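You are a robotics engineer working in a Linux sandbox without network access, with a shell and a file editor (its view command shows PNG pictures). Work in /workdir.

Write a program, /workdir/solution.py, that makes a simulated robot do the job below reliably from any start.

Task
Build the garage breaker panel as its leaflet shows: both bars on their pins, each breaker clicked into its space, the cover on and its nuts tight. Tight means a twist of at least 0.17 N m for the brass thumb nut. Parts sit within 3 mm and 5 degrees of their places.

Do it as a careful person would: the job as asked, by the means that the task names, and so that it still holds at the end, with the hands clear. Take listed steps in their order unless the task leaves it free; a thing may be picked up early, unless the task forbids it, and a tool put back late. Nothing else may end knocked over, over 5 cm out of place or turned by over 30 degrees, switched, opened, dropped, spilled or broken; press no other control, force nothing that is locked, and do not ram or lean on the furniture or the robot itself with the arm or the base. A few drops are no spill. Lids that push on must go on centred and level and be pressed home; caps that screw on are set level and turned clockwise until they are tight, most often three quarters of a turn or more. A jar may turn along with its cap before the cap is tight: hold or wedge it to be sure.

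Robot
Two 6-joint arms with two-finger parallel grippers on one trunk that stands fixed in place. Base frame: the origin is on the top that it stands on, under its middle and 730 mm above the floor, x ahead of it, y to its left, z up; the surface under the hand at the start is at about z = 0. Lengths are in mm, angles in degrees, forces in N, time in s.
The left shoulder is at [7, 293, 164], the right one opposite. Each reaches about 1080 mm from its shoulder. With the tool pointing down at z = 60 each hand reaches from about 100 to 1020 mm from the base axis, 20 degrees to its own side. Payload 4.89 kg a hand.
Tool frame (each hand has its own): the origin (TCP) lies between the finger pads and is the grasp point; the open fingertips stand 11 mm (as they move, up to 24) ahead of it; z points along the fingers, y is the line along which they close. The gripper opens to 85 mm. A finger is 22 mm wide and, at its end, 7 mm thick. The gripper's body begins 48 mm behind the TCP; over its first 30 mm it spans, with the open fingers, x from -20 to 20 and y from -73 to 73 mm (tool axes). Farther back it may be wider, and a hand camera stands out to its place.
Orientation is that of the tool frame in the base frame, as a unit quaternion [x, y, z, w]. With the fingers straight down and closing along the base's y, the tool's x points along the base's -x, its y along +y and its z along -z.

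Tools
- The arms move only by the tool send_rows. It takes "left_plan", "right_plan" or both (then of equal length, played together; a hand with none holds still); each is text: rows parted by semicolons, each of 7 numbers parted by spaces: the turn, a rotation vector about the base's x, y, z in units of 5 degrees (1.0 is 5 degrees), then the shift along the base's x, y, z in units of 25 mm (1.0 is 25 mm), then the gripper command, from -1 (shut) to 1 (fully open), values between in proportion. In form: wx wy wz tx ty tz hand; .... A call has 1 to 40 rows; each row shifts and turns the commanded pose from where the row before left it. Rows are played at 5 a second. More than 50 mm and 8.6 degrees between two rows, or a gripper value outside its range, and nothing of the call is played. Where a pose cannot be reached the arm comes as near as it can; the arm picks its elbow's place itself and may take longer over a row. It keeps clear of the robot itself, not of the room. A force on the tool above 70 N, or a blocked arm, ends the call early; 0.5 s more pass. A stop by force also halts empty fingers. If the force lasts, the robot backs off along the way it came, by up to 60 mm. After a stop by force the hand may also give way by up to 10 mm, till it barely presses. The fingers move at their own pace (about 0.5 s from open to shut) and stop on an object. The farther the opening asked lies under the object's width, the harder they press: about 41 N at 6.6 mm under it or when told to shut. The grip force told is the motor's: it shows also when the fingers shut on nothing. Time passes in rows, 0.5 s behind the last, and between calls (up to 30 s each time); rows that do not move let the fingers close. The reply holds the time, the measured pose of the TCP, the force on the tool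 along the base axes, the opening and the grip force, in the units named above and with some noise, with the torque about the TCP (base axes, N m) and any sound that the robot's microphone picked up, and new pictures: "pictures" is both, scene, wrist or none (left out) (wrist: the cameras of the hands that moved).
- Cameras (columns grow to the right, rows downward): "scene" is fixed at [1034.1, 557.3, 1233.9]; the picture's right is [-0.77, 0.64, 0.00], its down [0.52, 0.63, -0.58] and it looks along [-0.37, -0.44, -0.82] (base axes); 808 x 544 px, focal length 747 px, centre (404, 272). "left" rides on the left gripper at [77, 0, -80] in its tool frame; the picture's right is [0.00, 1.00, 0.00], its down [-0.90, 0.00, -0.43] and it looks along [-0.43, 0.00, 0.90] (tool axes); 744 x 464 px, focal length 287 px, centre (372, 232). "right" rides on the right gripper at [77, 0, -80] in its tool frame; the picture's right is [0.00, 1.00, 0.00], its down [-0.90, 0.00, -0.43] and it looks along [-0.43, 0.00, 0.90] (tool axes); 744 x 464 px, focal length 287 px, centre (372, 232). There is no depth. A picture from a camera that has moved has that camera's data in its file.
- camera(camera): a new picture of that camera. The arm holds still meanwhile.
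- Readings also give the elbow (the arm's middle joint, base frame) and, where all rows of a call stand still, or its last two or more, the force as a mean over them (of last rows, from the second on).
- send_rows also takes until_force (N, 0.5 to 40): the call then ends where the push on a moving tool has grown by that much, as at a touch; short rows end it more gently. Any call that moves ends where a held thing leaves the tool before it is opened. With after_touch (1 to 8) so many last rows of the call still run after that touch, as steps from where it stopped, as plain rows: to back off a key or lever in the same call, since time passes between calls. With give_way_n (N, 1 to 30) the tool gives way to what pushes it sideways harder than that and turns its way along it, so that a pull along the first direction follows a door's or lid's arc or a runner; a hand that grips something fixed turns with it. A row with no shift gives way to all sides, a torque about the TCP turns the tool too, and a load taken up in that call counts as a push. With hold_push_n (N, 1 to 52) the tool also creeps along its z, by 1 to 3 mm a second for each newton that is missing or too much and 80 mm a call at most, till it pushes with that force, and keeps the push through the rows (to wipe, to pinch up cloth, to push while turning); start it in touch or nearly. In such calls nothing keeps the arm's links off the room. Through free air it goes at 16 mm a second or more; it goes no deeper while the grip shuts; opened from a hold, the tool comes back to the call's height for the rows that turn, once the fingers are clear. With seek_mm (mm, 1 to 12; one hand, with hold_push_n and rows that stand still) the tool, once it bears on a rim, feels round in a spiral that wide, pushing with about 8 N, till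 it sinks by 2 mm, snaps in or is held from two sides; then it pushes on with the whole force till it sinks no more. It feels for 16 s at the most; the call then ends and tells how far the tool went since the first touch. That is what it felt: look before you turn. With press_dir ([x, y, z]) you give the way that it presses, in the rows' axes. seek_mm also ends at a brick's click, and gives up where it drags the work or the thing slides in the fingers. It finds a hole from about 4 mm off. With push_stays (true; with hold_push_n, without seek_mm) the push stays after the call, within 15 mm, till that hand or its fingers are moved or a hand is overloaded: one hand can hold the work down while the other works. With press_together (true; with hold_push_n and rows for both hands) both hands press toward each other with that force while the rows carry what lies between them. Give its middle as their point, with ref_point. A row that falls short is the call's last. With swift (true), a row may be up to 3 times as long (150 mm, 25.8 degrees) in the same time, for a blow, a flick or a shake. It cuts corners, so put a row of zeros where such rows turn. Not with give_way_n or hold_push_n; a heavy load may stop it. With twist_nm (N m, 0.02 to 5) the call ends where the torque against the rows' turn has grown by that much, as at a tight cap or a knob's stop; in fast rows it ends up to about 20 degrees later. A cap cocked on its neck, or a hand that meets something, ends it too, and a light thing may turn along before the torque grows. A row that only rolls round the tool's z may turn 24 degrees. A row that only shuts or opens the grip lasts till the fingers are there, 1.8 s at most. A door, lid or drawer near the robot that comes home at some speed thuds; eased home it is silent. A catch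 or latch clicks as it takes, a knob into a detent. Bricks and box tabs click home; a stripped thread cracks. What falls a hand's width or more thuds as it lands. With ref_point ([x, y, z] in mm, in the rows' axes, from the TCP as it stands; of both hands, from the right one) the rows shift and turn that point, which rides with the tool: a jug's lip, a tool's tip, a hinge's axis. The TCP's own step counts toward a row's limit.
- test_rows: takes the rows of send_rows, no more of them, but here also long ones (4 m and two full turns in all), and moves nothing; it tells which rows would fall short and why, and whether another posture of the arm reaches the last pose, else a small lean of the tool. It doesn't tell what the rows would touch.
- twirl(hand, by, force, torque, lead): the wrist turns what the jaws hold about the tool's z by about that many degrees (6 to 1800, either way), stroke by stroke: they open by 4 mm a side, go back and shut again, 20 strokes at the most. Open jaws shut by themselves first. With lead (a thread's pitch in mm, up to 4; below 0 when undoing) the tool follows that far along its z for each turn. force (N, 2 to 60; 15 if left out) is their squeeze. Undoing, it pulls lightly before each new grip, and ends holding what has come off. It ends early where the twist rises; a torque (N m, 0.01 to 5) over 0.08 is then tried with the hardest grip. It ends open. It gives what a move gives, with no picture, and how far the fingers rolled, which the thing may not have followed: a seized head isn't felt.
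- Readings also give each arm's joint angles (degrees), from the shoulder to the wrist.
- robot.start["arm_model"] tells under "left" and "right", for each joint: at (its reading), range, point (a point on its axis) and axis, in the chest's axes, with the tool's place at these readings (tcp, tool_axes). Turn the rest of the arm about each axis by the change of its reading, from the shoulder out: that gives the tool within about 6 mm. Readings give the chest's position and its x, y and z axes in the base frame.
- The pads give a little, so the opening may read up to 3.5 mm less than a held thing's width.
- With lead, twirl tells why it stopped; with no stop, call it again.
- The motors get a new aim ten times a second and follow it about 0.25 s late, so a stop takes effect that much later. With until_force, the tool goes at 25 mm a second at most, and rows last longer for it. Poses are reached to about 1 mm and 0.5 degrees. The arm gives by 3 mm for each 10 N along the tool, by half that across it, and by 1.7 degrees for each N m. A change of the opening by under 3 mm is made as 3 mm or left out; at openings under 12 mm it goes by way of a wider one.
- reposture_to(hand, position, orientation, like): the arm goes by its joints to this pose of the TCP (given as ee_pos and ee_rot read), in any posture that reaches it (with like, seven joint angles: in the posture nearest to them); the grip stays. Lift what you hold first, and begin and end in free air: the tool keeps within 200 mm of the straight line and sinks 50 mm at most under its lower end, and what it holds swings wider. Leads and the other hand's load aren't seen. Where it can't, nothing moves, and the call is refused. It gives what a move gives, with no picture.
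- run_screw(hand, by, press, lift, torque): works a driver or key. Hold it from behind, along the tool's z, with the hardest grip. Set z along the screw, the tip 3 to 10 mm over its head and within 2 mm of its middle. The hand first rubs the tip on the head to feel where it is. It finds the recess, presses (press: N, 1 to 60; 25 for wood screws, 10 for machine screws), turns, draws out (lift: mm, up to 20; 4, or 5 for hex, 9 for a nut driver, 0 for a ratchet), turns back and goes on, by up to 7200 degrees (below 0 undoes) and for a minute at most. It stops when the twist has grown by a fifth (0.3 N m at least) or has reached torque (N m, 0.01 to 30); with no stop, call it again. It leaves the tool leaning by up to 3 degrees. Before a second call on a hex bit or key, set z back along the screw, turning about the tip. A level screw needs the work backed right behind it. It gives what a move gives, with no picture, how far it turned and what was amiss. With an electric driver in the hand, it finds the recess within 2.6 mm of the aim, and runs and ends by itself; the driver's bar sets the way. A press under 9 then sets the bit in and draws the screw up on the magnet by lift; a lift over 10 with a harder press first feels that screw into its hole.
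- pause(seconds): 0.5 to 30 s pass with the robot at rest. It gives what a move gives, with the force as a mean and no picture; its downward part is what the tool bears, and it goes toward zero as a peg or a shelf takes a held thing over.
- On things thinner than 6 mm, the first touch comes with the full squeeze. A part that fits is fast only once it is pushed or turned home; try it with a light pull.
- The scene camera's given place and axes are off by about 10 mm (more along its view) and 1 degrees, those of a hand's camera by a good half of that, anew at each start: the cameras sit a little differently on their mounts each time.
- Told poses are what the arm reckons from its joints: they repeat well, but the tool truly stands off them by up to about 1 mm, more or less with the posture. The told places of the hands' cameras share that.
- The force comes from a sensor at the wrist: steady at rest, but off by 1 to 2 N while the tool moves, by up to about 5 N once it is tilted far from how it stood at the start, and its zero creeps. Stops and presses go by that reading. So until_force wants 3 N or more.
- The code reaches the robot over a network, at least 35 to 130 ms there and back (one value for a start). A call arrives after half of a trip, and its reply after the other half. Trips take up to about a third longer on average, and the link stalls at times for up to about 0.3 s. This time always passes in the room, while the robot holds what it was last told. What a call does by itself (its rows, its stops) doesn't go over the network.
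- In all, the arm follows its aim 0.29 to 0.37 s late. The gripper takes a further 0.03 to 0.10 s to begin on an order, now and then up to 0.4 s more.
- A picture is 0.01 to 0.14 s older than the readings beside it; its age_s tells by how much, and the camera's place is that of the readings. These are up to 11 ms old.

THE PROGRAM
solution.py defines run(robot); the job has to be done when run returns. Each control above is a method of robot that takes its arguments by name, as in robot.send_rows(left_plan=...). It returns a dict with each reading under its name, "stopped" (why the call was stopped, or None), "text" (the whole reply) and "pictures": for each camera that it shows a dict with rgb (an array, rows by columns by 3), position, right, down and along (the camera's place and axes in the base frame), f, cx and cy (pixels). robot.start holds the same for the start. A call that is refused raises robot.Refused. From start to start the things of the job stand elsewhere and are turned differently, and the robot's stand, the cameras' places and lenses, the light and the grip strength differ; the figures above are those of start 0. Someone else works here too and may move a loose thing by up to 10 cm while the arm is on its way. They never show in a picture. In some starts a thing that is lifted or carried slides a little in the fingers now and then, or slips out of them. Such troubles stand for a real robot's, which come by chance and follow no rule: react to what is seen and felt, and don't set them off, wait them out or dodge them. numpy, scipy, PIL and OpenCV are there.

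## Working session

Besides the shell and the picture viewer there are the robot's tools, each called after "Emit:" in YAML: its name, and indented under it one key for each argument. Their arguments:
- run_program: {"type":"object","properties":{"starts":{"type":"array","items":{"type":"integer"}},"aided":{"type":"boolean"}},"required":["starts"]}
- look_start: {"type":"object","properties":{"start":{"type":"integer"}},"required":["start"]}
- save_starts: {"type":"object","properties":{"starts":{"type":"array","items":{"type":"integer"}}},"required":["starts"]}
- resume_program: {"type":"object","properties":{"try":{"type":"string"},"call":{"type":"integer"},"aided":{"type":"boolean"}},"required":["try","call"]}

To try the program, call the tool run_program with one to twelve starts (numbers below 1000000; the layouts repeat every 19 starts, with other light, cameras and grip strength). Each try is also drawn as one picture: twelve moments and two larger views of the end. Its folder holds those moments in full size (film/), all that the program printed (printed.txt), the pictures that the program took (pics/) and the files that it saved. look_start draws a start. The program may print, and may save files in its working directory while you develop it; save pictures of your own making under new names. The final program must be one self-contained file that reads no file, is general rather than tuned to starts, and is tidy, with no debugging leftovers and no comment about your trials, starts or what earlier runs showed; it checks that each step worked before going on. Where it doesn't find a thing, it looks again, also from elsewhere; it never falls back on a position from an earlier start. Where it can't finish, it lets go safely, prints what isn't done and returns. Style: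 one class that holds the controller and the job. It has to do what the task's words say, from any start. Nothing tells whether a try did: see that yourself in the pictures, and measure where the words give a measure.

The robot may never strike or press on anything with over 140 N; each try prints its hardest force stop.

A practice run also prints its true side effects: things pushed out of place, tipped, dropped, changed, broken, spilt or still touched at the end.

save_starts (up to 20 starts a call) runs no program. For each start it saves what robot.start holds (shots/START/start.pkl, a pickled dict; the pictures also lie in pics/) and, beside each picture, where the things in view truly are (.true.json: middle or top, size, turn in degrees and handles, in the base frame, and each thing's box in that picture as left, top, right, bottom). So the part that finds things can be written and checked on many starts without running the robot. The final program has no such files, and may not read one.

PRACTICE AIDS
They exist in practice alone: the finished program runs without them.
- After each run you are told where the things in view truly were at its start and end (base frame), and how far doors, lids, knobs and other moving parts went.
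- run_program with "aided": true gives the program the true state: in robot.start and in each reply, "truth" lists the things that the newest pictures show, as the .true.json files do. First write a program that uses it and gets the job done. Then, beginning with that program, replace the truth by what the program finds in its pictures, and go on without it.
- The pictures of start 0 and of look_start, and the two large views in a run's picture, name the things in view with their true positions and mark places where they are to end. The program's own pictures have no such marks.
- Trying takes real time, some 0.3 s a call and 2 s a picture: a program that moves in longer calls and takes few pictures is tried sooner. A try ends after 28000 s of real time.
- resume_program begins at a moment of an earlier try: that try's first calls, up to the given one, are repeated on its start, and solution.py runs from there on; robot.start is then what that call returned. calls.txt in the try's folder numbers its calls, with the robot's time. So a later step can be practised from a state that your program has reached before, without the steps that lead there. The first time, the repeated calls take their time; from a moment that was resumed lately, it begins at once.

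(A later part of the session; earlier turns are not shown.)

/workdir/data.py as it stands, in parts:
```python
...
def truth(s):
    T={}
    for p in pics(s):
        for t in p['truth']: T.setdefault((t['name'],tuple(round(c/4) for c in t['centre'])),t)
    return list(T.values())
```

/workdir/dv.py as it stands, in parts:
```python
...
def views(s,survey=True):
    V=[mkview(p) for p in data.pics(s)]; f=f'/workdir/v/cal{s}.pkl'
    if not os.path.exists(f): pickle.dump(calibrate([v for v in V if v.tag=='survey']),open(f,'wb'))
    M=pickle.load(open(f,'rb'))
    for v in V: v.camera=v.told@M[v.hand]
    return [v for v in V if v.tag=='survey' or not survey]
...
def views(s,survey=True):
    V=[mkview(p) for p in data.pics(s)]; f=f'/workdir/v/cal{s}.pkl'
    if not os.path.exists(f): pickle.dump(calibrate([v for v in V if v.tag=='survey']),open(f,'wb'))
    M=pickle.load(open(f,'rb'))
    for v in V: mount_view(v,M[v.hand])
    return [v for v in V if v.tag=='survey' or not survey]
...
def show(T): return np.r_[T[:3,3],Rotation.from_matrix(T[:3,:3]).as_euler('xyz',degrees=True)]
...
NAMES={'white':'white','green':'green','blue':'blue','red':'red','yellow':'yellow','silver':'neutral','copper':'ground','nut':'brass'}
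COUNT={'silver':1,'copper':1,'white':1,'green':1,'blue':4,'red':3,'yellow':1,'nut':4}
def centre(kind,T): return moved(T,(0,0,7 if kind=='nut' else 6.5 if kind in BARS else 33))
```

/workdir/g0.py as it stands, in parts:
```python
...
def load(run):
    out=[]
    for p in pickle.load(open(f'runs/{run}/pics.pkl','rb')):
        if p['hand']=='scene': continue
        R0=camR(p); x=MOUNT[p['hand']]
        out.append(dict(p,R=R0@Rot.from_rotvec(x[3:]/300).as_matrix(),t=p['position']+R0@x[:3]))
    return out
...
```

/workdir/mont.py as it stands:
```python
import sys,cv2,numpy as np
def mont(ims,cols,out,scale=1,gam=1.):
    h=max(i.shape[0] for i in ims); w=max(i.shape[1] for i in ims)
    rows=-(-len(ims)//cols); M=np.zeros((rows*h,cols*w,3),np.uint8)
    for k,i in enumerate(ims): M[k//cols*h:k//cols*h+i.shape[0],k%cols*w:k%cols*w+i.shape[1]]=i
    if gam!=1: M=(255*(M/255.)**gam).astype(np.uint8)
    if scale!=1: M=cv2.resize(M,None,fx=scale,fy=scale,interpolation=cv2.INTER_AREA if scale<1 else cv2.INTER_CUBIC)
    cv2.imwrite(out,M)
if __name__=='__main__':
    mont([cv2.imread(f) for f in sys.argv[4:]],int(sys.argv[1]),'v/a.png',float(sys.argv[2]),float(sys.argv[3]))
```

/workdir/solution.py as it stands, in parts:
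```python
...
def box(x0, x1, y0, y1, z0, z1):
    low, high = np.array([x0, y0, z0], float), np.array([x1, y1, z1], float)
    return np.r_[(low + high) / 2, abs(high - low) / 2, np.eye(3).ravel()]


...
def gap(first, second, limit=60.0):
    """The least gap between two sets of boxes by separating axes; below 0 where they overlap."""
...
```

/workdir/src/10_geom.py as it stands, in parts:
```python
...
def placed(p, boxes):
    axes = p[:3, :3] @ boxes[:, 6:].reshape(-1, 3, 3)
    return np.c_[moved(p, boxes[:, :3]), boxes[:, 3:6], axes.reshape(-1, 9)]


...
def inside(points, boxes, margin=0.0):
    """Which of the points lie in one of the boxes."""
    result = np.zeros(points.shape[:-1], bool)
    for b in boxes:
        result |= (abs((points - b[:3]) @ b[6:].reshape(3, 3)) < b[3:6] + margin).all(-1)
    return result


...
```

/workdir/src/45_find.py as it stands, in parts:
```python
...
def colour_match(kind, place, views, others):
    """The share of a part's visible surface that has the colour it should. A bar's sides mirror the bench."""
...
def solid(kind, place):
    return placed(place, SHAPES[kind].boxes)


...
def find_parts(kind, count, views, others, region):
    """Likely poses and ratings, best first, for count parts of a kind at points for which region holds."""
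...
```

```bash
cd /workdir; sed -n 1,360p src/60_job.py
```

```text
# ---------------------------------------------------------------- the job

PARK = {"left": shift(480, 430, 380) @ DOWN, "right": shift(480, -430, 380) @ DOWN}
SURVEY = ((430, 300, 0, 10), (560, 250, 0, 10), (520, 290, -80, 0), (570, 30, 0, 15), (530, 40, 80, 5), (380, 60, 0, 5))
TABLE = box(-300, 1500, -1200, 1200, -200, 0)[None]
STANDOFF, HOVER, LEAST_RATING, TWIST = 80.0, 95.0, 0.13, 0.27
THREAD = 6.0
# How much wider than a part the fingers open in the panel; from what height it is felt into its seat, and to what.
RELEASE = {"silver": 4.5, "copper": 4.5, "cover": 9}
ENTRY = {"silver": (15, 3), "copper": (15, 3), "cover": (21, 3), "nut": (19, THREAD + 3)}
NUDGES = [(0, 0)] + [tuple(p) for radius in (1.2, 2.4) for p in circle(radius, count=6)]


def plan_of(cost, part, hand, grasp, final=None, meeting=None, spot=None):
    """A part is taken by a hand, and then set in, passed to the other hand at a meeting, or left on a spot."""
    return SimpleNamespace(cost=cost, part=part, hand=hand, grasp=grasp, final=final, meeting=meeting, spot=spot)


class PanelJob:
    """Finds the parts, plans how to hold each, and builds them into the panel."""

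    def __init__(self, robot):
        self.robot, self.reading = robot, robot.start
        self.troubles = (RuntimeError, robot.Refused)
        chest = np.array(robot.start["chest position"])
        self.arms = {hand: (chest + robot.start["arm_model"][hand]["point"][0], side)
                     for hand, side in zip(HANDS, (-1, 1))}
        self.opening = dict.fromkeys(HANDS, OPEN)
        self.held = dict.fromkeys(HANDS)
        self.mounts = dict.fromkeys(HANDS, np.eye(4))
        self.random = np.random.default_rng(0)
        self.board = self.panel = self.bare_wood = None
        self.ground, self.room = TABLE, NO_BOXES
        self.loose, self.fitted = [], []
        self.assembly = joined([(SHAPES["panel"], np.eye(4))])
        self.snapped = False

    # ------------------------------------------------------------ what is where

    def tool(self, hand):
        return pose(self.reading[f"{hand}_ee_pos"], Rotation.from_quat(self.reading[f"{hand}_ee_rot"]).as_matrix())

    def joints(self, hand):
        return np.delete(self.reading[f"{hand}_joint angles"], 2)

    def width(self, hand):
        return float(np.clip(self.reading[f"{hand}_grip_width"], 0, OPEN))

    def hand_boxes(self, hand):
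        """The gripper and what it holds, in the tool's frame."""
        part = self.held[hand]
        if part:
            return np.concatenate([gripper_boxes(part.width), solid(part.kind, part.grip)])
        return np.concatenate([gripper_boxes(self.width(hand)), gripper_boxes(self.opening[hand])])

    def arm_boxes(self, hand):
        links = arm_forward(*self.arms[hand], self.joints(hand))[1]
        return np.concatenate([links, placed(self.tool(hand), self.hand_boxes(hand))])

    def parts_boxes(self, *without):
        return np.concatenate([NO_BOXES] + [solid(p.kind, p.place) for p in self.loose
                                            if all(p is not other for other in without)])

    def things(self, *without):
        """All that stands on the ground, as boxes."""
        panel = NO_BOXES if self.panel is None else placed(self.panel, self.assembly.boxes)
        return np.concatenate([self.room, panel, self.parts_boxes(*without)])

    def scenery(self, *without):
        return np.concatenate([self.ground, self.things(*without)])

    def forget(self, part):
        self.loose = [p for p in self.loose if p is not part]

    # ------------------------------------------------------------ moving

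    def note(self, reply):
        """Takes in a reply and gives the reason for its stop, if any. Notices what has left the fingers."""
        self.reading = reply
        self.snapped |= "heard: snap" in reply["text"]
        for hand, part in self.held.items():
            if part and not self.holds(hand, part.width):
                self.held[hand] = None
                raise RuntimeError(f"the {part.kind} part slipped out of the {hand} hand")
        return reply["stopped"]

    def holds(self, hand, width):
        return max(1.5, width - 4.5) < self.width(hand) < width + 3

    def send(self, hand, path, still=0, **options):
        """Plays a list of poses from where the tool is, then rows at rest."""
        poses = [self.tool(hand), *path]
        rows = [np.r_[rotation / 5, way / 25] for way, rotation in map(difference, poses, poses[1:])]
        rows = [" ".join(f"{value:.4f}" for value in (*row, 2 * self.opening[hand] / OPEN - 1))
                for row in rows + [np.zeros(6)] * still]
        for first in range(0, len(rows), 40):
            stop = self.note(self.robot.send_rows(**{f"{hand}_plan": ";".join(rows[first:first + 40])}, **options))
            if stop:
                return stop
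        return None

    def grip(self, hand, opening):
        self.opening[hand] = float(np.clip(opening, 0, OPEN))
        self.send(hand, [], still=2)

    def move(self, hand, goal, step=30.0, still=1, **options):
        """Goes straight to a pose. Tells whether something stopped it."""
        return bool(self.send(hand, line(self.tool(hand), goal, step), still, **options))

    def steady(self, hand, goal):
        """Goes straight to a pose close by, as exactly as the readings allow."""
        for _ in range(3):
            way, angle = distance(self.tool(hand), goal)
            if way < 0.3 and angle < 0.15:
                break
            self.move(hand, goal, step=10.0)

    def reach(self, hand, tool, obstacles):
        """The joint angles for a tool pose at which the arm is clear of the obstacles and of its hand."""
        joints = arm_inverse(*self.arms[hand], tool)
        if joints is not None:
            links = arm_forward(*self.arms[hand], joints)[1]
            if gap(links, obstacles, 7) > 6 and gap(placed(tool, sweep(OPEN, OPEN, 0)), links[:3], 16) > 15:
                return joints
        return None

    def detours(self, hand, start, goal):
        """Lists of postures to pass through on a way: none, raised ones, then any between here and home."""
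        yield []
        for rise in (40, 90, 160):
            first, last = (arm_inverse(*self.arms[hand], shift(z=rise) @ end) for end in (start, goal))
            yield from (vias for vias in ([first], [last], [first, last]) if all(v is not None for v in vias))
        ends = [arm_inverse(*self.arms[hand], end) for end in (start, goal, PARK[hand])]
        ends = np.array([end for end in ends if end is not None])
        for count in np.repeat((1, 2), 150):
            shares = self.random.dirichlet(np.ones(len(ends)), (count, 6))
            vias = (shares * ends.T).sum(-1) + self.random.normal(0, 12, (count, 6))
            yield list(np.clip(vias, JOINT_LOW, JOINT_HIGH))

    def route(self, hand, goal):
        """Poses along a way by the joints that keeps clear of everything and does not dip."""
        arm, own, start = self.arms[hand], self.hand_boxes(hand), self.tool(hand)
        ends = [self.joints(hand), arm_inverse(*arm, goal)]
        if ends[1] is None:
            raise RuntimeError(f"the {hand} hand cannot reach that far")
        obstacles = np.concatenate([self.things(), self.arm_boxes(OTHER[hand])])

        def clearances(joints):
            tool, links = arm_forward(*arm, joints)
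            boxes = placed(tool, own)
            return np.array([gap(boxes, obstacles, 25), gap(links, obstacles, 12), gap(boxes, links[:3], 20),
                             min(corners(boxes)[..., 2].min(), 275 if self.board is None else 100)])

        least = np.minimum(*map(clearances, ends)) - (2, 1, 2, 8)
        step = 30.0 if self.held[hand] else 47.0
        for vias in self.detours(hand, start, goal):
            postures = [ends[0], *vias, ends[1]]
            fine = np.concatenate([np.linspace(a, b, 2 + int(abs(b - a).max()))[1:]
                                   for a, b in zip(postures, postures[1:])])
            if all((clearances(joints) >= least).all() for joints in self.random.permutation(fine[::2])):
                path, tools = [start], [arm_forward(*arm, joints)[0] for joints in fine[:-1]] + [goal]
                for tool, following in zip(tools, tools[1:]):
                    if (np.array(distance(path[-1], following)) > (step, 8.3)).any():
                        path += line(path[-1], tool)
                return path[1:] + line(path[-1], goal)
        raise RuntimeError(f"no clear way for the {hand} hand")

    def travel(self, hand, goal, opening=None):
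        if opening is not None:
            self.opening[hand] = opening
        stop = self.send(hand, self.route(hand, goal), still=2)
        if stop or (np.array(distance(self.tool(hand), goal)) > (8, 3)).any():
            raise RuntimeError(f"the {hand} hand did not arrive: {stop}")

    def park(self, hand):
        if distance(self.tool(hand), PARK[hand])[0] > 20:
            self.travel(hand, PARK[hand])

    def back_off(self, hand):
        self.move(hand, self.tool(hand) @ shift(z=-STANDOFF), still=2)

    # ------------------------------------------------------------ looking

    def view_of(self, hand, picture):
        boxes = [placed(self.tool(h), gripper_boxes(self.width(h))) for h in HANDS] + [self.arm_boxes(OTHER[hand])[:6]]
        return take_view(picture, hand, np.concatenate(boxes), self.mounts[hand])

    def look(self, hand):
        return self.view_of(hand, self.robot.camera(camera=hand)["pictures"][hand])

    def survey(self, spread):
        """Pictures of the whole bench from both hands; spread scatters the places they are taken from."""
        views = []
        for hand, sign in zip(HANDS, (1, -1)):
            self.park(OTHER[hand])
            for entry in SURVEY:
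                x, y, yaw, tilt = entry + spread * self.random.uniform(-1, 1, 4) * (60, 60, 30, 8)
                goal = shift(x, sign * y, 310 - 30 * spread) @ turn(Z, sign * yaw) @ turn(Y, tilt) @ DOWN
                clear = gap(placed(goal, gripper_boxes(OPEN)), self.room) > 25
                if clear and self.reach(hand, goal, self.room) is not None:
                    self.travel(hand, goal, OPEN)
                    views.append(self.look(hand))
            self.park(hand)
        return views

    def get_bearings(self):
        """Calibrates the cameras and finds the board, the leaflet and the parts."""
        views = [self.view_of(hand, self.robot.start["pictures"][hand]) for hand in HANDS]
        for hand in sorted(HANDS, key=lambda h: -abs(self.tool(h)[1, 3])):
            self.move(hand, shift(z=PARK[hand][2, 3] - self.tool(hand)[2, 3]) @ self.tool(hand))
            self.park(hand)
        for spread in (0, 0.3, 0.3):
            views += self.survey(spread)
            self.mounts = calibrate(views)
            for view in views:
                mount_view(view, self.mounts[view.hand])
            board, quality = find_board(views)
            leaflet, leaflet_quality = find_leaflet(views, board)
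            if min(quality, leaflet_quality / 2) > 0.15:
                break
        else:
            raise RuntimeError("the board and the leaflet were not found")
        beyond = [box(s * near, s * 1200, -900, 900, 0, top) for s in (-1, 1) for near, top in ((540, 155), (600, 275))]
        self.board = board
        self.room = np.concatenate([solid("leaflet", leaflet), placed(board, np.array(beyond))])
        self.ground = np.concatenate([TABLE, solid("board", board)])
        self.take_stock(views)
        for part in self.loose:
            if part.kind in (*BARS, "cover") and part.place[2, 3] > BOARD + 4:
                length, breadth = (35, 16) if part.kind in BARS else (110, 70)
                blocks = box(-length, length, -breadth, breadth, BOARD - part.place[2, 3], 0)
                self.ground = np.concatenate([self.ground, placed(part.place, blocks[None])])

    def review(self, views, parts):
        """Refits those of the parts that the views show, and forgets any that is no longer there."""
        for part in parts:
            others, near = self.scenery(part), showing(views, part.place[:3, 3])
            if sum(len(visible_edges(SHAPES[part.kind], part.place, view, others)[0]) for view in near) >= 30:
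                freedom = 0.15 if len(near) == 1 else 5
                place, rating = rated(part.kind, part.place, near, others, sigma=(8, 8, freedom, freedom, freedom, 8))
                if rating < LEAST_RATING:
                    self.forget(part)
                else:
                    part.place = settled(part.kind, place, self.ground)

    def take_stock(self, views):
        """Finds the panel, checks the known parts, and searches for those that are missing."""
        panel, quality = find_panel(self.assembly, views)
        if quality < 0.2:
            raise RuntimeError("the panel was not found")
        self.panel = panel
        self.review(views, self.loose)
        self.bare_wood = paint_map(views, "wood", BOARD / 2, 5.0)
        area = placed(self.board, box(-530, 530, -400, 400, -5, 200)[None])
        wanted = [kind for kind, _ in STEPS[len(self.fitted):]]
        for kind in sorted(set(wanted), key=["cover", *POLES, *BARS, "nut"].index):
            missing = wanted.count(kind) - sum(part.kind == kind for part in self.loose)
            if missing > 0:
                things = self.things()
                found = find_parts(kind, missing, views, self.scenery(),
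                                   lambda points: inside(points, area) & ~inside(points, things, 3))
                self.loose += [SimpleNamespace(kind=kind, place=place)
                               for place, rating in found[:missing] if rating > LEAST_RATING]
        self.review(views, self.loose)

    def gauge(self, hand, view):
        """Measures how the held part sits in the fingers; it may have slid or swung between the pads."""
        part, tool = self.held[hand], self.tool(hand)
        slides = [shift(x, 0, z) for x, z in ((0, 0), (0, 6), (0, 12), (6, 0), (-6, 0))] + [turn(Y, 14), turn(Y, -14)]
        place, rating = best(rated(part.kind, tool @ slide @ part.grip, [view], NO_BOXES, reaches=(10, 8, 5, 4, 3, 2),
                                   sigma=(5, 0.3, 5, 0.1, 3, 0.1), axes=tool[:3, :3]) for slide in slides)
        if rating < LEAST_RATING:
            raise RuntimeError(f"the {part.kind} part is not seen in the {hand} hand")
        part.grip = inverse(tool) @ place

    def sight(self, hand, view, seat):
        """Where a seat in the panel lies as this view shows it, so that the arm's own error drops out."""
        part = self.held[hand]
        others = np.concatenate([self.parts_boxes(), solid(part.kind, self.tool(hand) @ part.grip) if part else NO_BOXES])
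        panel, quality = fit(self.assembly, self.panel, [view], others, (6, 5, 4, 3, 2, 2), (3, 3, 0.1, 0.03, 0.03, 2))
        if quality < 0.15 or distance(panel, self.panel)[0] > 6:
            raise RuntimeError("the panel is not where it was")
        if abs(seat[2, 3] - NUT_SEAT) < 0.1 and part:
            stud, quality = fit(SHAPES["stud"], panel @ seat, [view], others, (4, 3, 2, 2), (1, 1) + (0.01,) * 4)
            if quality > 0.3:
                return stud
        return panel @ seat

    # ------------------------------------------------------------ planning

    def picks(self, place, grasps, things, hands=HANDS, enough=16):
        """Costs, hands and grasps with which a part at this pose can be taken or left, the easiest first."""
        found = []
        tilts = np.degrees(np.arccos(np.clip([-place[2, :3] @ g.tool[:3, 2] for g in grasps], -1, 1)))
        for k in sorted(np.nonzero(tilts <= STEEPEST)[0], key=lambda k: grasps[k].cost + tilts[k] / 25):
            tool = place @ grasps[k].tool
            for extra, opening in ((0, grasps[k].opening), (1, grasps[k].width + 6)):
                boxes = placed(tool, sweep(grasps[k].width, opening, STANDOFF))
                room = gap(boxes, things, 8) if gap(boxes, self.ground, 2) > 1.4 else 0
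                if room > 1.4:
                    grasp = SimpleNamespace(**{**vars(grasps[k]), "opening": opening})
                    for hand in hands:
                        joints = [self.reach(hand, t, things)
                                  for t in (tool, tool @ shift(z=-STANDOFF), shift(z=HOVER) @ tool)]
                        if all(j is not None for j in joints):
                            strain = abs(joints[0][[0, 1, 5]]) @ (0.01, 0.01, 0.002)
                            found.append((grasp.cost + tilts[k] / 25 + extra + (8 - room) / 3 + strain, hand, grasp))
                    break
            if len(found) >= enough:
                break
        return sorted(found, key=lambda f: f[0])

    def pinned(self, part, *without):
        """Whether another part lies in the way of lifting this one."""
        others = self.parts_boxes(part, *without)
        return any(gap(solid(part.kind, shift(z=rise) @ part.place), others, 1) < -2.5 for rise in (8, 20, 40))

    def seating(self, hand, kind, seat, grasp):
        """The cost and the turn of a seat at which a hand can leave a part that it holds so; None if there is none."""
        things, options = self.things(), []
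        boxes = sweep(grasp.width, grasp.width + RELEASE.get(kind, 10), STANDOFF)
        for like in like_turns(kind):
            tool = self.panel @ seat @ like @ grasp.tool
            joints, above = (self.reach(hand, t, things) for t in (tool, shift(z=HOVER) @ tool))
            if joints is not None and above is not None and gap(placed(tool, boxes), things, 1) > -0.8:
                options.append((abs(joints[[0, 1, 5]]) @ (0.01, 0.01, 0.02 if kind == "nut" else 0.002), seat @ like))
        return min(options, key=lambda o: o[0], default=None)

    def meeting(self, giver, grasp, final):
        """A pose in the air at which one hand can pass a part to the other, or None."""
        taker, things = OTHER[giver], self.things()
        first, second = grasp.tool[:3, 2], final.tool[:3, 2]
        local = frame((0, 0, 35), first + second, first - second)
        away = np.sign(self.board[0, 3] - self.panel[0, 3] + 1e-3)
        for rise, roll, yaw, ahead, aside in itertools.product((170, 230), (0, 25, -25, 50, -50), (0, 25, -25),
                                                               (170 * away, 110 * away, 0), (0, -70, 70)):
            middle = shift(self.panel[0, 3] + ahead, aside, rise) @ turn(Z, yaw) @ turn(Y, roll)
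            place = middle @ frame((0, 0, 0), -Z, self.arms[giver][1] * Y) @ inverse(local)
            bodies = []
            for hand, g in ((giver, grasp), (taker, final)):
                tool = place @ g.tool
                joints, behind = (self.reach(hand, t, things) for t in (tool, tool @ shift(z=-STANDOFF)))
                boxes = placed(tool, sweep(g.width, g.opening, STANDOFF))
                if joints is None or behind is None or gap(boxes, things) < 30:
                    break
                bodies.append((arm_forward(*self.arms[hand], joints)[1], boxes))
            else:
                if min(gap(bodies[0][0], np.concatenate(bodies[1])), gap(bodies[1][0], bodies[0][1])) > 40:
                    return place
        return None

    def free_spots(self, kind, origin, things):
        """Level places on bare wood with room round them for a part, near and roomy ones first."""
        radius, spots = np.linalg.norm(corners(SHAPES[kind].boxes)[..., :2], axis=-1).max() + 12, []
        for point in lattice(-480, 480, -300, 300, 0, 0, counts=(33, 21, 1)):
            beyond = (abs(point[:2]) - SHAPES["board"].boxes[0, 3:5]).max()
            if -radius + 10 < beyond < radius + 5:
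                continue
```

```bash
cd /workdir; sed -n 361,700p src/60_job.py; cat dv.py; cat /tmp/p.py; cat par.sh data.py
```

```text
            spot = shift(*moved(self.board, point)[:2], BOARD if beyond < 0 else 0)
            row, column = ((spot[:2, 3] - BENCH_LOW) / 5).astype(int)
            wood = self.bare_wood[max(0, row - 9):row + 10, max(0, column - 9):column + 10]
            column_box = placed(spot, box(-radius, radius, -radius, radius, 1, 70)[None])
            room = min(gap(column_box, things, 40), gap(column_box, self.ground[2:], 40) + 15)
            if room > 8 and wood.size == 19 * 19 and (beyond < 0 or wood.mean() > 0.7):
                spots.append((distance(spot, origin)[0] / 250 - room / 15 + (beyond > 0), spot))
        return [spot for _, spot in sorted(spots, key=lambda s: s[0])]

    def goes_on(self, kind, place, things):
        """Whether a part at this pose can be taken on its way into the panel."""
        grasps = final_grasps(kind) if quarter_turns(place) == 0 else passing_grasps(kind)
        return bool(self.picks(place, grasps, things, enough=1))

    def free_place(self, hand, kind, grasp, rest, origin, things, must_go_on):
        """A pose on a free spot at which a hand can leave a part that it holds so; None if there is none."""
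        for spot in self.free_spots(kind, origin, things)[:40]:
            for yaw in YAWS[::3]:
                place = spot @ yaw @ rest
                if self.picks(place, [grasp], things, [hand]) and (not must_go_on or self.goes_on(kind, place, things)):
                    return place
        return None

    def straight_in(self, part, seat, *without):
        if quarter_turns(part.place) == 0:
            for cost, hand, grasp in self.picks(part.place, final_grasps(part.kind), self.things(part, *without)):
                seating = self.seating(hand, part.kind, seat, grasp)
                if seating:
                    return plan_of(cost + seating[0], part, hand, grasp)
        return None

    def handed_over(self, part, seat, *without):
        for cost, hand, grasp in self.picks(part.place, passing_grasps(part.kind), self.things(part, *without)):
            for final in final_grasps(part.kind):
                if can_pass(grasp, final) and self.seating(OTHER[hand], part.kind, seat, final):
                    meeting = self.meeting(hand, grasp, final)
                    if meeting is not None:
                        return plan_of(cost, part, hand, grasp, final=final, meeting=meeting)
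        return None

    def moved_aside(self, part, *without):
        """A plan to take a part and leave it on a free spot, more upright if that can be done."""
        things, options, now = self.things(part, *without), [], quarter_turns(part.place)
        for rest in rests(part.kind):
            if quarter_turns(rest) <= now:
                grasps = [g for g in all_grasps(part.kind) + final_grasps(part.kind) if can_stand(g, rest)]
                turns = 0 if part.kind in POLES and quarter_turns(rest) < 2 else quarter_turns(rest)
                options += [(cost + 5 * turns + 2 * (1 + (rest @ grasp.tool)[2, 2]), hand, grasp, rest)
                            for cost, hand, grasp in self.picks(part.place, grasps, things, enough=4)]
        for cost, hand, grasp, rest in sorted(options, key=lambda o: o[0])[:8]:
            must_go_on = quarter_turns(rest) == 0 or part.kind in POLES
            spot = self.free_place(hand, part.kind, grasp, rest, part.place, self.things(), must_go_on)
            if spot is not None:
                return plan_of(cost, part, hand, grasp, spot=spot)
        return None

    def cleared(self, part):
        """A plan to move a neighbour out of a part's way, best one whose going frees it."""
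        def apart(other):
            return gap(solid(part.kind, part.place), solid(other.kind, other.place), 100)

        def frees(other):
            things = self.things(part, other)
            return not self.pinned(part, other) and self.goes_on(part.kind, part.place, things)

        near = [p for p in self.loose if p is not part and p.kind != "cover" and apart(p) < 100 and not self.pinned(p)]
        plans = (self.moved_aside(other) for other in sorted(near, key=lambda p: apart(p) - 100 * frees(p)))
        return next(filter(None, plans), None)

    def plan(self, kind, seat):
        """The next thing to do toward filling a seat."""
        parts = [p for p in self.loose if p.kind == kind]
        there = [p for p in parts if self.sits_in(p, seat)]
        free = there or [p for p in parts if not self.pinned(p)]
        for way, candidates in ((lambda p: self.straight_in(p, seat), free), (lambda p: self.handed_over(p, seat), free),
                                (self.moved_aside, free), (self.cleared, parts)):
            plans = list(filter(None, map(way, candidates)))
            if plans:
                return min(plans, key=lambda plan: plan.cost)
        raise RuntimeError(f"no {kind} part can be taken" if parts else f"no {kind} part is in sight")

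    def sits_in(self, part, seat):
        """Whether a part is already in a seat, if not yet clicked or screwed home."""
        way, angle = misfit(part.kind, part.place, self.panel @ seat)
        return way < (9 if part.kind == "nut" else 3) and angle < 6

    # ------------------------------------------------------------ handling

    def take(self, hand, part, place, grasp):
        """Comes in from the stand-off and grips a part that is at this pose."""
        goal = place @ grasp.tool
        self.steady(hand, goal @ shift(z=(inverse(goal) @ self.tool(hand))[2, 3]))
        if self.move(hand, goal, step=10.0, until_force=7) and distance(self.tool(hand), goal)[0] > 2:
            raise RuntimeError(f"the fingers met something on the way to the {part.kind} part")
        self.grip(hand, 0)
        if not self.holds(hand, grasp.width):
            self.grip(hand, grasp.opening)
            raise RuntimeError(f"the fingers did not close on the {part.kind} part")
        off = (inverse(self.tool(hand)) @ goal)[:3, 3]
        self.held[OTHER[hand]], self.held[hand] = None, part
        part.width, part.grip = grasp.width, shift(off[0], 0, off[2]) @ inverse(grasp.tool)

    def pick(self, plan):
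        """Looks at the part from close by and grips it. Gives False if what it sees calls for a new plan."""
        part, hand, grasp, before = plan.part, plan.hand, plan.grasp, plan.part.place
        self.park(OTHER[hand])
        self.travel(hand, before @ grasp.tool @ shift(z=-STANDOFF), grasp.opening)
        view, count = self.look(hand), len(self.loose)
        self.review([view], [p for p in self.loose if distance(p.place, before)[0] < 150])
        if len(self.loose) < count:
            raise RuntimeError("a part is not where it was")
        if part.kind in POLES:
            part.place = right_way_round(part.kind, part.place, [view], self.scenery(part), 0.3)
        fingers = placed(part.place @ grasp.tool, sweep(grasp.width, grasp.opening, STANDOFF))
        if (np.array(distance(part.place, before)) > (10, 20)).any() or gap(fingers, self.scenery(part)) < 0.3:
            return False
        self.take(hand, part, part.place, grasp)
        self.forget(part)
        return True

    def lift(self, hand):
        part, start = self.held[hand], self.tool(hand)
        if self.move(hand, shift(z=15) @ start, step=5.0, still=0, until_force=18):
            raise RuntimeError(f"the {part.kind} part is held fast")
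        rise = max(20, HOVER + BOARD - lowest(part.kind, start @ part.grip))
        self.move(hand, shift(z=rise) @ start, step=20.0)

    def release(self, hand, extra):
        part, self.held[hand] = self.held[hand], None
        part.place = self.tool(hand) @ part.grip
        self.grip(hand, part.width + extra)
        return part

    def hand_over(self, giver, final, meeting):
        taker, part = OTHER[giver], self.held[giver]
        self.travel(giver, meeting @ inverse(part.grip))
        self.gauge(giver, self.look(giver))
        if not can_pass(grasp_of(inverse(part.grip), part.width), final):
            raise RuntimeError(f"the {part.kind} part has slid too far to be passed on")
        self.steady(giver, meeting @ inverse(part.grip))
        place = self.tool(giver) @ part.grip
        self.travel(taker, place @ final.tool @ shift(z=-60), final.opening)
        place, rating = rated(part.kind, place, [self.look(taker)], NO_BOXES, sigma=(0.4,) * 3 + (0.3,) * 3)
        if rating < LEAST_RATING:
            raise RuntimeError(f"the {taker} hand does not see the {part.kind} part")
        width = part.width
        self.take(taker, part, place, final)
        self.grip(giver, width + 11)
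        self.back_off(giver)
        self.park(giver)

    def set_down(self, hand, place):
        part = self.held[hand]
        self.travel(hand, shift(z=HOVER - 10) @ place @ inverse(part.grip))
        try:
            self.gauge(hand, self.look(hand))
        except RuntimeError as trouble:
            print(trouble)
        goal = place @ inverse(part.grip)
        self.move(hand, shift(z=HOVER - 20) @ goal)
        if not self.move(hand, shift(z=6) @ goal, step=10.0, still=0, until_force=6):
            self.move(hand, shift(z=-4) @ goal, step=1.0, until_force=4)
        self.loose.append(self.release(hand, 11))
        self.back_off(hand)

    def lower(self, hand, seat):
        """Brings the held part over its seat and lets it down into it. Gives the seat's pose as seen."""
        part = self.held[hand]
        seating = self.seating(hand, part.kind, seat, grasp_of(inverse(part.grip), part.width))
        if not seating:
            raise RuntimeError(f"the {part.kind} part cannot be set in as it is held")
        seat, hover = seating[1], HOVER - seat[2, 3]
        self.travel(hand, self.panel @ shift(z=hover) @ seat @ inverse(part.grip))
        view = self.look(hand)
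        self.gauge(hand, view)
        place = self.sight(hand, view, seat)
        if not self.seating(hand, part.kind, seat, grasp_of(inverse(part.grip), part.width)):
            raise RuntimeError(f"the {part.kind} part has slid too far to be set in")
        entry, slack = ENTRY.get(part.kind, (14, 4))
        aside = 1.3 if part.kind in POLES else 0

        def tool_at(x, y, z):
            return place @ shift(x, y, z) @ inverse(part.grip)

        self.steady(hand, tool_at(aside, 0, hover - 5))
        if self.move(hand, tool_at(aside, 0, entry), step=10.0, until_force=9):
            raise RuntimeError(f"the {part.kind} part met something over its seat")
        for x, y in NUDGES:
            self.steady(hand, tool_at(x + aside / 3, y, entry))
            self.move(hand, tool_at(x + aside / 3, y, -4), step=2.0, until_force=12 if part.kind in POLES else 6)
            if (inverse(place) @ self.tool(hand) @ part.grip)[2, 3] < slack:
                return place
            self.move(hand, tool_at(x + aside / 3, y, entry), step=10.0)
        raise RuntimeError(f"the {part.kind} part does not go into its seat")

    def click(self, hand):
        """Presses the held breaker down till it snaps. Tells whether it did."""
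        for options in ({"until_force": 40}, {"until_force": 40}):
            if not self.snapped:
                self.move(hand, shift(z=-28) @ self.tool(hand), step=2.0, **options)
        return self.snapped

    def tighten(self, hand, place):
        """Screws down the nut that sits on its stud between the open fingers."""
        def upright(height):
            return frame(place[:3, 3] + (height + fingertip(24.5)) * Z, -Z, heading)

        heading, height = self.tool(hand)[:3, 1], THREAD + 4
        for _ in range(6):
            self.steady(hand, upright(height))
            stop = self.note(self.robot.twirl(hand=hand, by=840, force=25, torque=TWIST, lead=1))
            if stop:
                if "torque asked" not in stop:
                    raise RuntimeError(f"the nut was not tightened: {stop}")
                return
            height = max(3.5, self.tool(hand)[2, 3] - fingertip(24.5) - place[2, 3])
        raise RuntimeError("the nut does not get tight")

    def confirm(self, hand, part, seat):
        """Looks whether a part sits in its seat, and if so counts it to the panel."""
        self.back_off(hand)
        view = self.look(hand)
        place = self.sight(hand, view, seat)
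        found, rating = rated(part.kind, place, [view], self.parts_boxes(), reaches=(6, 5, 4, 3, 2),
                              sigma=(2, 2, 2, 0.5, 0.5, 1))
        way, angle = misfit(part.kind, found, place)
        if rating < LEAST_RATING or way > 2.5 or angle > 4:
            raise RuntimeError(f"the {part.kind} part is not seen in its seat")
        self.fitted.append((SHAPES[part.kind], seat))
        self.assembly = joined([(SHAPES["panel"], np.eye(4))] + self.fitted)

    def advance(self, kind, seat):
        """Plans and makes one move toward filling a seat. Tells whether it is filled."""
        plan = self.plan(kind, seat)
        part, hand = plan.part, plan.hand
        if not self.pick(plan):
            return False
        place, was_in = self.panel @ seat, self.sits_in(part, seat)
        self.snapped = False
        if not was_in:
            self.lift(hand)
            if plan.spot is not None:
                self.set_down(hand, plan.spot)
                return False
            if plan.final:
                self.hand_over(hand, plan.final, plan.meeting)
                hand = OTHER[hand]
            self.snapped = False
            place = self.lower(hand, seat)
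        if kind in POLES and not self.click(hand) and not was_in:
            raise RuntimeError(f"the {kind} breaker did not click")
        self.release(hand, RELEASE.get(kind, 10))
        if kind == "nut":
            self.tighten(hand, place)
        self.confirm(hand, part, seat)
        return True

    # ------------------------------------------------------------ the whole job

    def put_away(self, hand):
        """Leaves the held part on a free spot."""
        part = self.held[hand]
        if lowest(part.kind, self.tool(hand) @ part.grip) < HOVER:
            self.lift(hand)
        grasp = grasp_of(inverse(part.grip), part.width)
        places = (self.free_place(hand, part.kind, grasp, rest, self.tool(hand), self.things(), False)
                  for rest in rests(part.kind) if can_stand(grasp, rest))
        self.set_down(hand, next((place for place in places if place is not None), part.place))

    def let_go(self):
        """Empties both hands as gently as can be, and parks them."""
        for hand in sorted(HANDS, key=lambda h: bool(self.held[h])):
            if self.held[hand]:
                try:
                    self.put_away(hand)
                except self.troubles as trouble:
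                    print(trouble)
            if self.held[hand]:
                self.move(hand, shift(z=-self.tool(hand)[2, 3]) @ self.tool(hand), step=5.0, until_force=6)
                self.release(hand, 8)
            obstacles = np.concatenate([self.scenery(), self.arm_boxes(OTHER[hand])])
            if gap(placed(self.tool(hand), self.hand_boxes(hand)), obstacles) < 30:
                self.back_off(hand)
            self.park(hand)

    def install(self, kind, seat):
        setbacks, upset = 0, False
        for _ in range(20):
            try:
                if upset:
                    self.let_go()
                    self.take_stock(self.survey(min(1, (setbacks - 1) / 2)))
                    upset = False
                if self.advance(kind, seat):
                    return
            except self.troubles as trouble:
                setbacks, upset = setbacks + 1, True
                print(f"Setback: {trouble}.")
                if setbacks > 7:
                    break
        raise RuntimeError(f"the {kind} part could not be built in")

    def build(self):
        try:
            self.get_bearings()
            for kind, seat in STEPS:
                self.install(kind, seat)
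            print("The panel is built.")
        except self.troubles as trouble:
            print(f"Stopped: {trouble}. Not done:", ", ".join(kind for kind, _ in STEPS[len(self.fitted):]))
        try:
            self.let_go()
        except self.troubles as trouble:
            print(f"The hands are not parked: {trouble}.")


def run(robot):
    PanelJob(robot).build()
import glob,pickle,time,os,data
for f in sorted(glob.glob('/workdir/src/[1-6]*.py')): exec(compile(open(f).read(),f,'exec'))
from mont import mont
np.set_printoptions(linewidth=200,suppress=True,precision=2)
ARM={'left':(np.array([60,420,164.]),-1),'right':(np.array([60,-420,164.]),1)}
def mkview(p):
    if 'tools' not in p:
        T=pose(p['position'],np.array([p['right'],p['down'],p['along']]).T)@inverse(CAMERA_MOUNT); p=dict(p,tools={h:T for h in HANDS},widths={h:85 for h in HANDS},truth=None,tag='')
    B=np.concatenate([placed(p['tools'][h],gripper_boxes(p['widths'][h])) for h in HANDS])
    v=take_view(p,p['hand'],B); v.tag=p['tag']; v.tools=p['tools']; v.widths=p['widths']; v.truth=p['truth']; return v
def views(s,survey=True):
    V=[mkview(p) for p in data.pics(s)]; f=f'/workdir/v/cal{s}.pkl'
    if not os.path.exists(f): pickle.dump(calibrate([v for v in V if v.tag=='survey']),open(f,'wb'))
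    M=pickle.load(open(f,'rb'))
    for v in V: v.camera=v.told@M[v.hand]
    return [v for v in V if v.tag=='survey' or not survey]
def runviews(run,s=0):
    M=pickle.load(open(f'/workdir/v/cal{s}.pkl','rb')); V=[mkview(p) for p in pickle.load(open(f'/workdir/runs/{run}/pics.pkl','rb')) if p['hand']!='scene']
    for v in V: v.camera=v.told@M[v.hand]
    return V
def views(s,survey=True):
    V=[mkview(p) for p in data.pics(s)]; f=f'/workdir/v/cal{s}.pkl'
    if not os.path.exists(f): pickle.dump(calibrate([v for v in V if v.tag=='survey']),open(f,'wb'))
    M=pickle.load(open(f,'rb'))
    for v in V: mount_view(v,M[v.hand])
    return [v for v in V if v.tag=='survey' or not survey]
def draw(v,items,others=None,crop=None,scale=2,gam=.8):
    im=cv2.resize((255*(v.rgb[:,:,::-1]/255.)**gam).astype(np.uint8),None,fx=scale,fy=scale,interpolation=cv2.INTER_CUBIC)
    for k,(m,T) in enumerate(items):
        O=np.concatenate([NO_BOXES]+[placed(t,n.boxes) for j,(n,t) in enumerate(items) if j!=k])
        i,c=visible_edges(m,T,v,O)
        for u in project(v,moved(T,m.edges[i,:3])):
            cv2.circle(im,tuple(((u+.5)*scale*16-8).astype(int)),12 if scale>1.5 else 6,(255,0,255) if k%2 else (0,255,0),-1,cv2.LINE_AA,4)
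    if crop is not None:
        c,r=crop; u=((project(v,np.array(c,float))+.5)*scale).astype(int); im=cv2.copyMakeBorder(im,r,r,r,r,0); u=np.clip(u,0,[744*scale,464*scale]).astype(int); im=im[u[1]:u[1]+2*r,u[0]:u[0]+2*r]
    return im
def T_of(t): return shift(*t['centre'][:2],t['foot_top_z'][0])@turn(Z,t['yaw'])
def show(T): return np.r_[T[:3,3],Rotation.from_matrix(T[:3,:3]).as_euler('xyz',degrees=True)]
def runviews(run,s=0):
    M=pickle.load(open(f'/workdir/v/cal{s}.pkl','rb')); V=[mkview(p) for p in pickle.load(open(f'/workdir/runs/{run}/pics.pkl','rb')) if p['hand']!='scene']
    for v in V: mount_view(v,M[v.hand])
    return V
def resid(m,items,key,others=NO_BOXES):
    R={}
    for v,T in items:
        i,c=visible_edges(m,T,v,others)
        if not len(i): continue
        o,sc,J=match_edges(m,T,v,i,c,4); d=np.linalg.norm(moved(T,m.edges[i,:3])-v.camera[:3,3],axis=1)/287
        for k,oo,ss,jj in zip(i,o*d,sc,J):
            if ss>.3: R.setdefault(key(m.edges[k],m.paints[k]),[]).append(np.r_[unit(jj[:3])@T[:3,:3],oo])
    for k in sorted(R,key=str):
        a=np.array(R[k])
        if k is None or len(a)<20: continue
        x=least_squares(lambda x:np.r_[a[:,:3]@x-a[:,3],.3*x],np.zeros(3),loss='cauchy',f_scale=.4).x
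        print(k,len(a),'shift',x,'med',np.median(a[:,3]).round(2),'mad',np.median(abs(a[:,:3]@x-a[:,3])).round(2))
NAMES={'white':'white','green':'green','blue':'blue','red':'red','yellow':'yellow','silver':'neutral','copper':'ground','nut':'brass'}
COUNT={'silver':1,'copper':1,'white':1,'green':1,'blue':4,'red':3,'yellow':1,'nut':4}
def centre(kind,T): return moved(T,(0,0,7 if kind=='nut' else 6.5 if kind in BARS else 33))
from dv import *
import sys
class R:
    class Refused(Exception): pass
def job(s):
    r=R(); r.start=pickle.load(open(f'shots/{s}/start.pkl','rb')); return PanelJob(r)
for s in range(int(sys.argv[1]),19,2):
    V=views(s); V=[v for k,v in enumerate(V) if k not in (3,9)]; tr=data.truth(s); t0=time.time()
    J=job(s); J.survey=lambda sp:V; J.move=J.park=lambda *a,**k:None; J.view_of=lambda *a:V[0]
    import dv; M=pickle.load(open(f'v/cal{s}.pkl','rb')); dv.calibrate=lambda v:M
    log=[]; fp=dv.__dict__.setdefault('fp0',dv.find_parts)
    def spy(kind,n,*a):
        F=fp(kind,n,*a); log.append(kind[:3]+' '+' '.join(('|' if k==n else '')+'%.2f'%q for k,(T,q) in enumerate(F[:n+1]) if k>=n-1)); return F
    dv.find_parts=spy
    J.get_bearings()
    E=[]
    for t in tr:
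        P=[p for p in J.loose if p.kind!='cover' and t['name'].startswith(NAMES[p.kind])]
        if P: E.append(min(np.linalg.norm(t['centre']-centre(p.kind,p.place)) for p in P))
    print(s,round(time.time()-t0),len(J.loose),'maxerr %.1f'%max(E),'; '.join(log),flush=True)
    pickle.dump({k:getattr(J,k) for k in ('board','panel','bare_wood','ground','room','loose')},open(f'v/job{s}.pkl','wb'))
#!/bin/bash
export OMP_NUM_THREADS=1 OPENBLAS_NUM_THREADS=1
python - 0 "${@:2}" < $1 > /tmp/o0 2>&1 &
python - 1 "${@:2}" < $1 > /tmp/o1 2>&1; wait; sort -s -n /tmp/o0 /tmp/o1
import pickle,glob
def run(s): return f'runs/{"009" if s<10 else "010"}_start{s}'
def pics(s): return pickle.load(open(run(s)+'/pics.pkl','rb'))
def truth(s):
    T={}
    for p in pics(s):
        for t in p['truth']: T.setdefault((t['name'],tuple(round(c/4) for c in t['centre'])),t)
    return list(T.values())
```

```bash
cd /workdir; cat > /tmp/t.py <<'E'
from dv import *
for s in (1,2,3,5,9,10,18,7,12):
    J=pickle.load(open(f'v/job{s}.pkl','rb')); tr=data.truth(s)
    P=pickle.load(open(f'v/parts{s}.pkl','rb'))
    print('start',s,type(P), 'board',show(J['board']),'panel',show(J['panel']))
    for t in tr:
        kinds=[k for k in NAMES if t['name'].startswith(NAMES[k])]
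        if not kinds: continue
        k=kinds[0]; L=[p for p in J['loose'] if p.kind==k]
        e=[np.linalg.norm(t['centre']-centre(k,p.place)) for p in L]
        if not e or min(e)>2.5: print('   ',t['name'],t['centre'],t['foot_top_z'],'err',np.round(e,1))
    for p in J['loose']:
        if p.kind in ('nut','silver','copper'): print('      ',p.kind,show(p.place))
E
python - < /tmp/t.py
```

```text
start 1 <class 'dict'> board [585.12 -30.85  -0.28  -0.02   0.03  91.42] panel [525.66 -32.52  11.8    0.     0.01  91.46]
    neutral bar [459.0, -338.0, 26.0] [19.0, 32.0] err [2.7]
    ground bar [509.0, -337.0, 26.0] [19.0, 32.0] err [3.2]
    blue breaker [587.0, -291.0, 45.0] [12.0, 78.0] err [101.4 134.5 430.7]
       silver [ 458.35 -338.44   30.62 -167.63   -0.03   91.44]
       copper [ 514.41 -334.91   23.64  -90.      0.     91.23]
       nut [768.37   3.77   0.     0.     0.    80.87]
       nut [501.24 149.21  11.61   0.     0.01 -85.95]
       nut [659.31  94.03  11.68   0.     0.    99.47]
       nut [ 766.08 -141.38    3.04   30.76   -5.68   89.87]
start 2 <class 'dict'> board [597.37  25.04  -0.06  -0.01   0.01  93.42] panel [538.08  21.23  12.05  -0.     0.    93.45]
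    ground bar [532.0, -285.0, 26.0] [19.0, 32.0] err [10.3]
    red breaker [714.0, -105.0, 45.0] [12.0, 78.0] err [297.  223.1]
       silver [ 474.87 -286.6    27.18   95.52    0.03   93.19]
       copper [ 536.94 -274.49   24.48  -90.     -0.     93.44]
       nut [701.86  94.44  11.95   0.     0.    42.91]
       nut [758.97  92.99  11.97   0.    -0.   124.05]
       nut [755.05   5.57  11.99   0.     0.     2.17]
start 3 <class 'dict'> board [542.83  25.26   0.09  -0.01   0.    89.29] panel [482.75  25.68  12.35  -0.     0.02  89.29]
    ground bar [453.0, -279.0, 26.0] [19.0, 32.0] err [353.5]
       silver [ 403.87 -278.31   19.63   -0.      0.     89.31]
       copper [461.85  74.52  29.62 171.81   1.18  89.49]
       nut [711.6  157.28  12.11   0.    -0.   124.7 ]
       nut [711.93  35.16  12.12   0.     0.    -7.76]
       nut [652.93 188.03  12.1   -0.    -0.   175.82]
       nut [ 634.09 -180.08   12.12    0.      0.     45.69]
start 5 <class 'dict'> board [632.02  25.52  -0.08  -0.02  -0.    90.74] panel [572.69  24.49  12.12  -0.01  -0.01  90.75]
    ground bar [551.0, -280.0, 26.0] [19.0, 32.0] err []
    brass thumb nut [811.0, 90.0, 9.0] [-6.0, 25.0] err [ 89.4  52.8 267.8   3.4]
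       silver [ 501.37 -280.75   31.46 -180.      0.     90.76]
       nut [727.27 119.6   11.96   0.    -0.   121.45]
       nut [761.92  73.23  11.97   0.     0.    -6.13]
       nut [574.75 215.65  11.91   0.     0.    45.36]
       nut [802.21  89.73   3.75  51.61  -4.17  96.62]
start 9 <class 'dict'> board [634.63   9.84  -0.1   -0.01   0.01  90.02] panel [543.5   54.88  11.82  -0.     0.   -94.85]
       silver [ 493.61 -293.19   26.37   95.37    0.28   89.99]
       copper [ 550.7  -294.83   30.65  180.     -0.     89.97]
       nut [735.31 139.12  11.9   -0.     0.    -2.74]
       nut [697.25  75.    11.9    0.     0.    -0.34]
       nut [800.32 120.17  11.91  -0.     0.     3.74]
       nut [782.55 194.16  11.9    0.     0.     3.3 ]
start 10 <class 'dict'> board [634.24  10.45  -0.1   -0.02   0.    89.95] panel [566.05   8.09  12.01   0.     0.   -96.75]
    ground bar [550.0, -295.0, 26.0] [19.0, 32.0] err [4.9]
       silver [ 499.48 -294.25   31.32 -180.      0.     89.65]
       copper [ 557.41 -292.73   23.59 -106.37    2.47   89.77]
       nut [735.87  62.06  11.94   0.    -0.   132.85]
       nut [ 558.91 -189.77   11.88    0.     -0.     38.64]
       nut [795.99 -35.89  11.97   0.     0.    52.39]
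       nut [821.17 164.09   0.     0.     0.     3.57]
start 18 <class 'dict'> board [544.01  47.59   0.09  -0.     0.    86.93] panel [484.13  50.49  12.27  -0.01   0.01  86.9 ]
    neutral bar [393.0, -250.0, 26.0] [19.0, 32.0] err [339.5]
       silver [556.77  42.24  58.49  87.27   0.15  86.75]
       copper [ 442.63 -252.94   31.48  180.     -0.     86.85]
       nut [ 396.59 -160.39   12.09   -0.     -0.      8.44]
       nut [742.37  93.31  11.2   90.     0.   -84.72]
       nut [742.73   7.31  14.   180.     0.01   0.67]
       nut [586.86 232.6   12.08  -0.     0.   -43.13]
start 7 <class 'dict'> board [534.95   9.84  -0.12  -0.     0.    89.98] panel [475.02   9.75  12.07  -0.     0.    90.  ]
    neutral bar [400.0, -295.0, 26.0] [19.0, 32.0] err [2.5]
       silver [ 400.35 -294.29   31.57 -154.87   -0.25   90.07]
       copper [ 449.96 -294.81   31.02 -180.     -0.     89.98]
       nut [642.98 173.57  11.88   0.     0.   135.13]
       nut [645.86 126.49  11.88   0.     0.   169.08]
       nut [724.77 172.93  11.2   90.     0.   -61.38]
       nut [ 715.47 -264.83   16.97 -173.94    8.76   -8.25]
start 12 <class 'dict'> board [535.72  10.7    0.05  -0.01   0.01  89.92] panel [475.57  10.23  12.22  -0.01   0.01  89.96]
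       silver [ 400.28 -294.98   19.32    0.      0.     90.09]
       copper [ 450.38 -294.9    31.37 -180.     -0.     89.99]
       nut [676.48  10.26  12.07   0.    -0.    88.7 ]
       nut [737.02 205.4    0.     0.    -0.    98.23]
       nut [720.68  69.06   0.     0.     0.   103.27]
       nut [708.08 124.39   2.81  48.52   1.74  94.57]
```

```bash
cd /workdir; cat > /tmp/t.py <<'E'
from dv import *
import dv
def rest2(kind, place, views, others, **options):
    p0=place
    place, q = fit(SHAPES[kind], place, views, others, **options); c=colour_match(kind, place, views, others)
    apart = gap(solid(kind, place), others)
    amiss = max(0, -apart - 2, apart - (2 if kind == "nut" else 15))
    if np.linalg.norm(centre(kind,place)-TT)<25: print('   ',show(p0),'->',show(place),'q %.2f c %.2f apart %.1f'%(q,c,apart))
    return place, q*c / (1 + (amiss / 1.5) ** 2)
dv.resting=rest2
for s,kind,TT in ((1,'blue',(587,-291,45)),(2,'red',(714,-105,45)),(5,'copper',(551,-280,26)),(18,'silver',(393,-250,26))):
    J=pickle.load(open(f'v/job{s}.pkl','rb')); V=views(s);V=[v for k,v in enumerate(V) if k not in (3,9)]
    order=["cover", *POLES, *BARS, "nut"]
    things=np.concatenate([J['room'],placed(J['panel'],SHAPES['panel'].boxes)]+[solid(p.kind,p.place) for p in J['loose'] if order.index(p.kind)<order.index(kind)])
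    print(s,kind); t0=time.time()
    area = placed(J['board'], box(-530, 530, -400, 400, -5, 200)[None])
    F=find_parts(kind,COUNT[kind],V,np.concatenate([J['ground'][:2],things]),lambda points: inside(points, area) & ~inside(points, things, 3))
    print(time.time()-t0,[(show(T)[:3].round(),round(q,2)) for T,q in F[:6]])
E
python - < /tmp/t.py
```

```text
1 blue
    [ 584.   -239.7    68.94  180.     75.     90.  ] -> [ 585.51 -242.5    52.01   -4.59   79.15  -93.23] q 0.35 c 0.47 apart -7.7
    [ 584.   -235.7    43.06    0.     75.    -90.  ] -> [ 586.62 -248.29   26.37    2.01   53.67  -86.27] q 0.30 c 0.52 apart -6.5
    [ 584. -288.    0.    0.    0.   90.] -> [ 586.91 -291.76   10.51    0.09    0.66   91.54] q 0.54 c 0.72 apart -1.5
    [ 586.91 -291.76   10.51    0.09    0.66   91.54] -> [ 586.89 -290.94   11.05   -0.12   -0.51   91.65] q 0.65 c 0.72 apart -1.0
6.5848798751831055 [(array([ 646., -429.,   19.]), np.float64(0.5)), (array([ 653., -260.,   20.]), np.float64(0.49)), (array([ 587., -291.,   11.]), np.float64(0.47)), (array([777., 131.,  15.]), np.float64(0.43)), (array([ 619., -298.,  115.]), np.float64(0.0))]
2 red
    [ 676.96 -141.     48.06   -0.     75.     50.  ] -> [ 683.52 -138.18   34.3    19.77   57.64   73.88] q 0.10 c 0.68 apart -11.4
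    [ 708. -108.    0.    0.    0.   90.] -> [ 712.85 -105.89   11.1     0.98    0.42   93.95] q 0.52 c 0.67 apart -1.9
    [ 712.85 -105.89   11.1     0.98    0.42   93.95] -> [ 713.13 -105.92   11.11    0.66    0.48   93.87] q 0.52 c 0.67 apart -1.8
5.9597907066345215 [(array([ 579., -399.,   19.]), np.float64(0.39)), (array([ 713., -106.,   11.]), np.float64(0.34)), (array([ 767., -341.,   19.]), np.float64(0.27))]
5 copper
    [ 554.62 -287.08    0.      0.      0.     93.  ] -> [ 549.3  -281.49    6.08   11.2     0.09   90.73] q 0.26 c 0.67 apart -7.1
    [ 548.63 -287.4     6.     90.      0.     93.  ] -> [ 544.97 -280.95   12.85   99.76   -0.27   90.74] q 0.34 c 0.67 apart -7.2
    [ 554.62 -287.08   12.   -180.      0.     93.  ] -> [ 551.59 -280.27   18.28 -170.57   -0.56   90.81] q 0.36 c 0.66 apart -7.0
    [ 560.62 -286.77    6.    -90.      0.     93.  ] -> [ 559.47 -277.48   19.79 -117.4    -0.63   90.7 ] q 0.33 c 0.61 apart -3.6
4.789342403411865 [(array([547.,  25.,  47.]), np.float64(0.17)), (array([ 559., -277.,   20.]), np.float64(0.1)), (array([544.,  54.,  17.]), np.float64(0.03))]
18 silver
    [ 391.23 -249.1    19.      0.      0.     87.  ] -> [ 392.23 -250.26   19.45    2.03    0.01   86.85] q 0.36 c 0.87 apart 7.1
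    [ 385.24 -248.79   25.     90.      0.     87.  ] -> [ 385.25 -248.82   29.15  108.38    0.36   86.92] q 0.34 c 0.86 apart 7.2
    [ 391.23 -249.1    31.   -180.      0.     87.  ] -> [ 392.8  -249.73   31.95 -160.01    0.4    86.89] q 0.34 c 0.87 apart 6.1
    [ 397.23 -249.42   25.    -90.      0.     87.  ] -> [ 398.6  -249.86   25.55  -88.39    0.22   86.88] q 0.35 c 0.87 apart 7.2
3.95792293548584 [(array([557.,  46.,  59.]), np.float64(0.35)), (array([ 392., -250.,   19.]), np.float64(0.32)), (array([310., 179.,   0.]), np.float64(0.09)), (array([ 280., -121.,    9.]), np.float64(0.02)), (array([732., 555.,   2.]), np.float64(0.01)), (array([286., 182.,  19.]), np.float64(0.0))]
```

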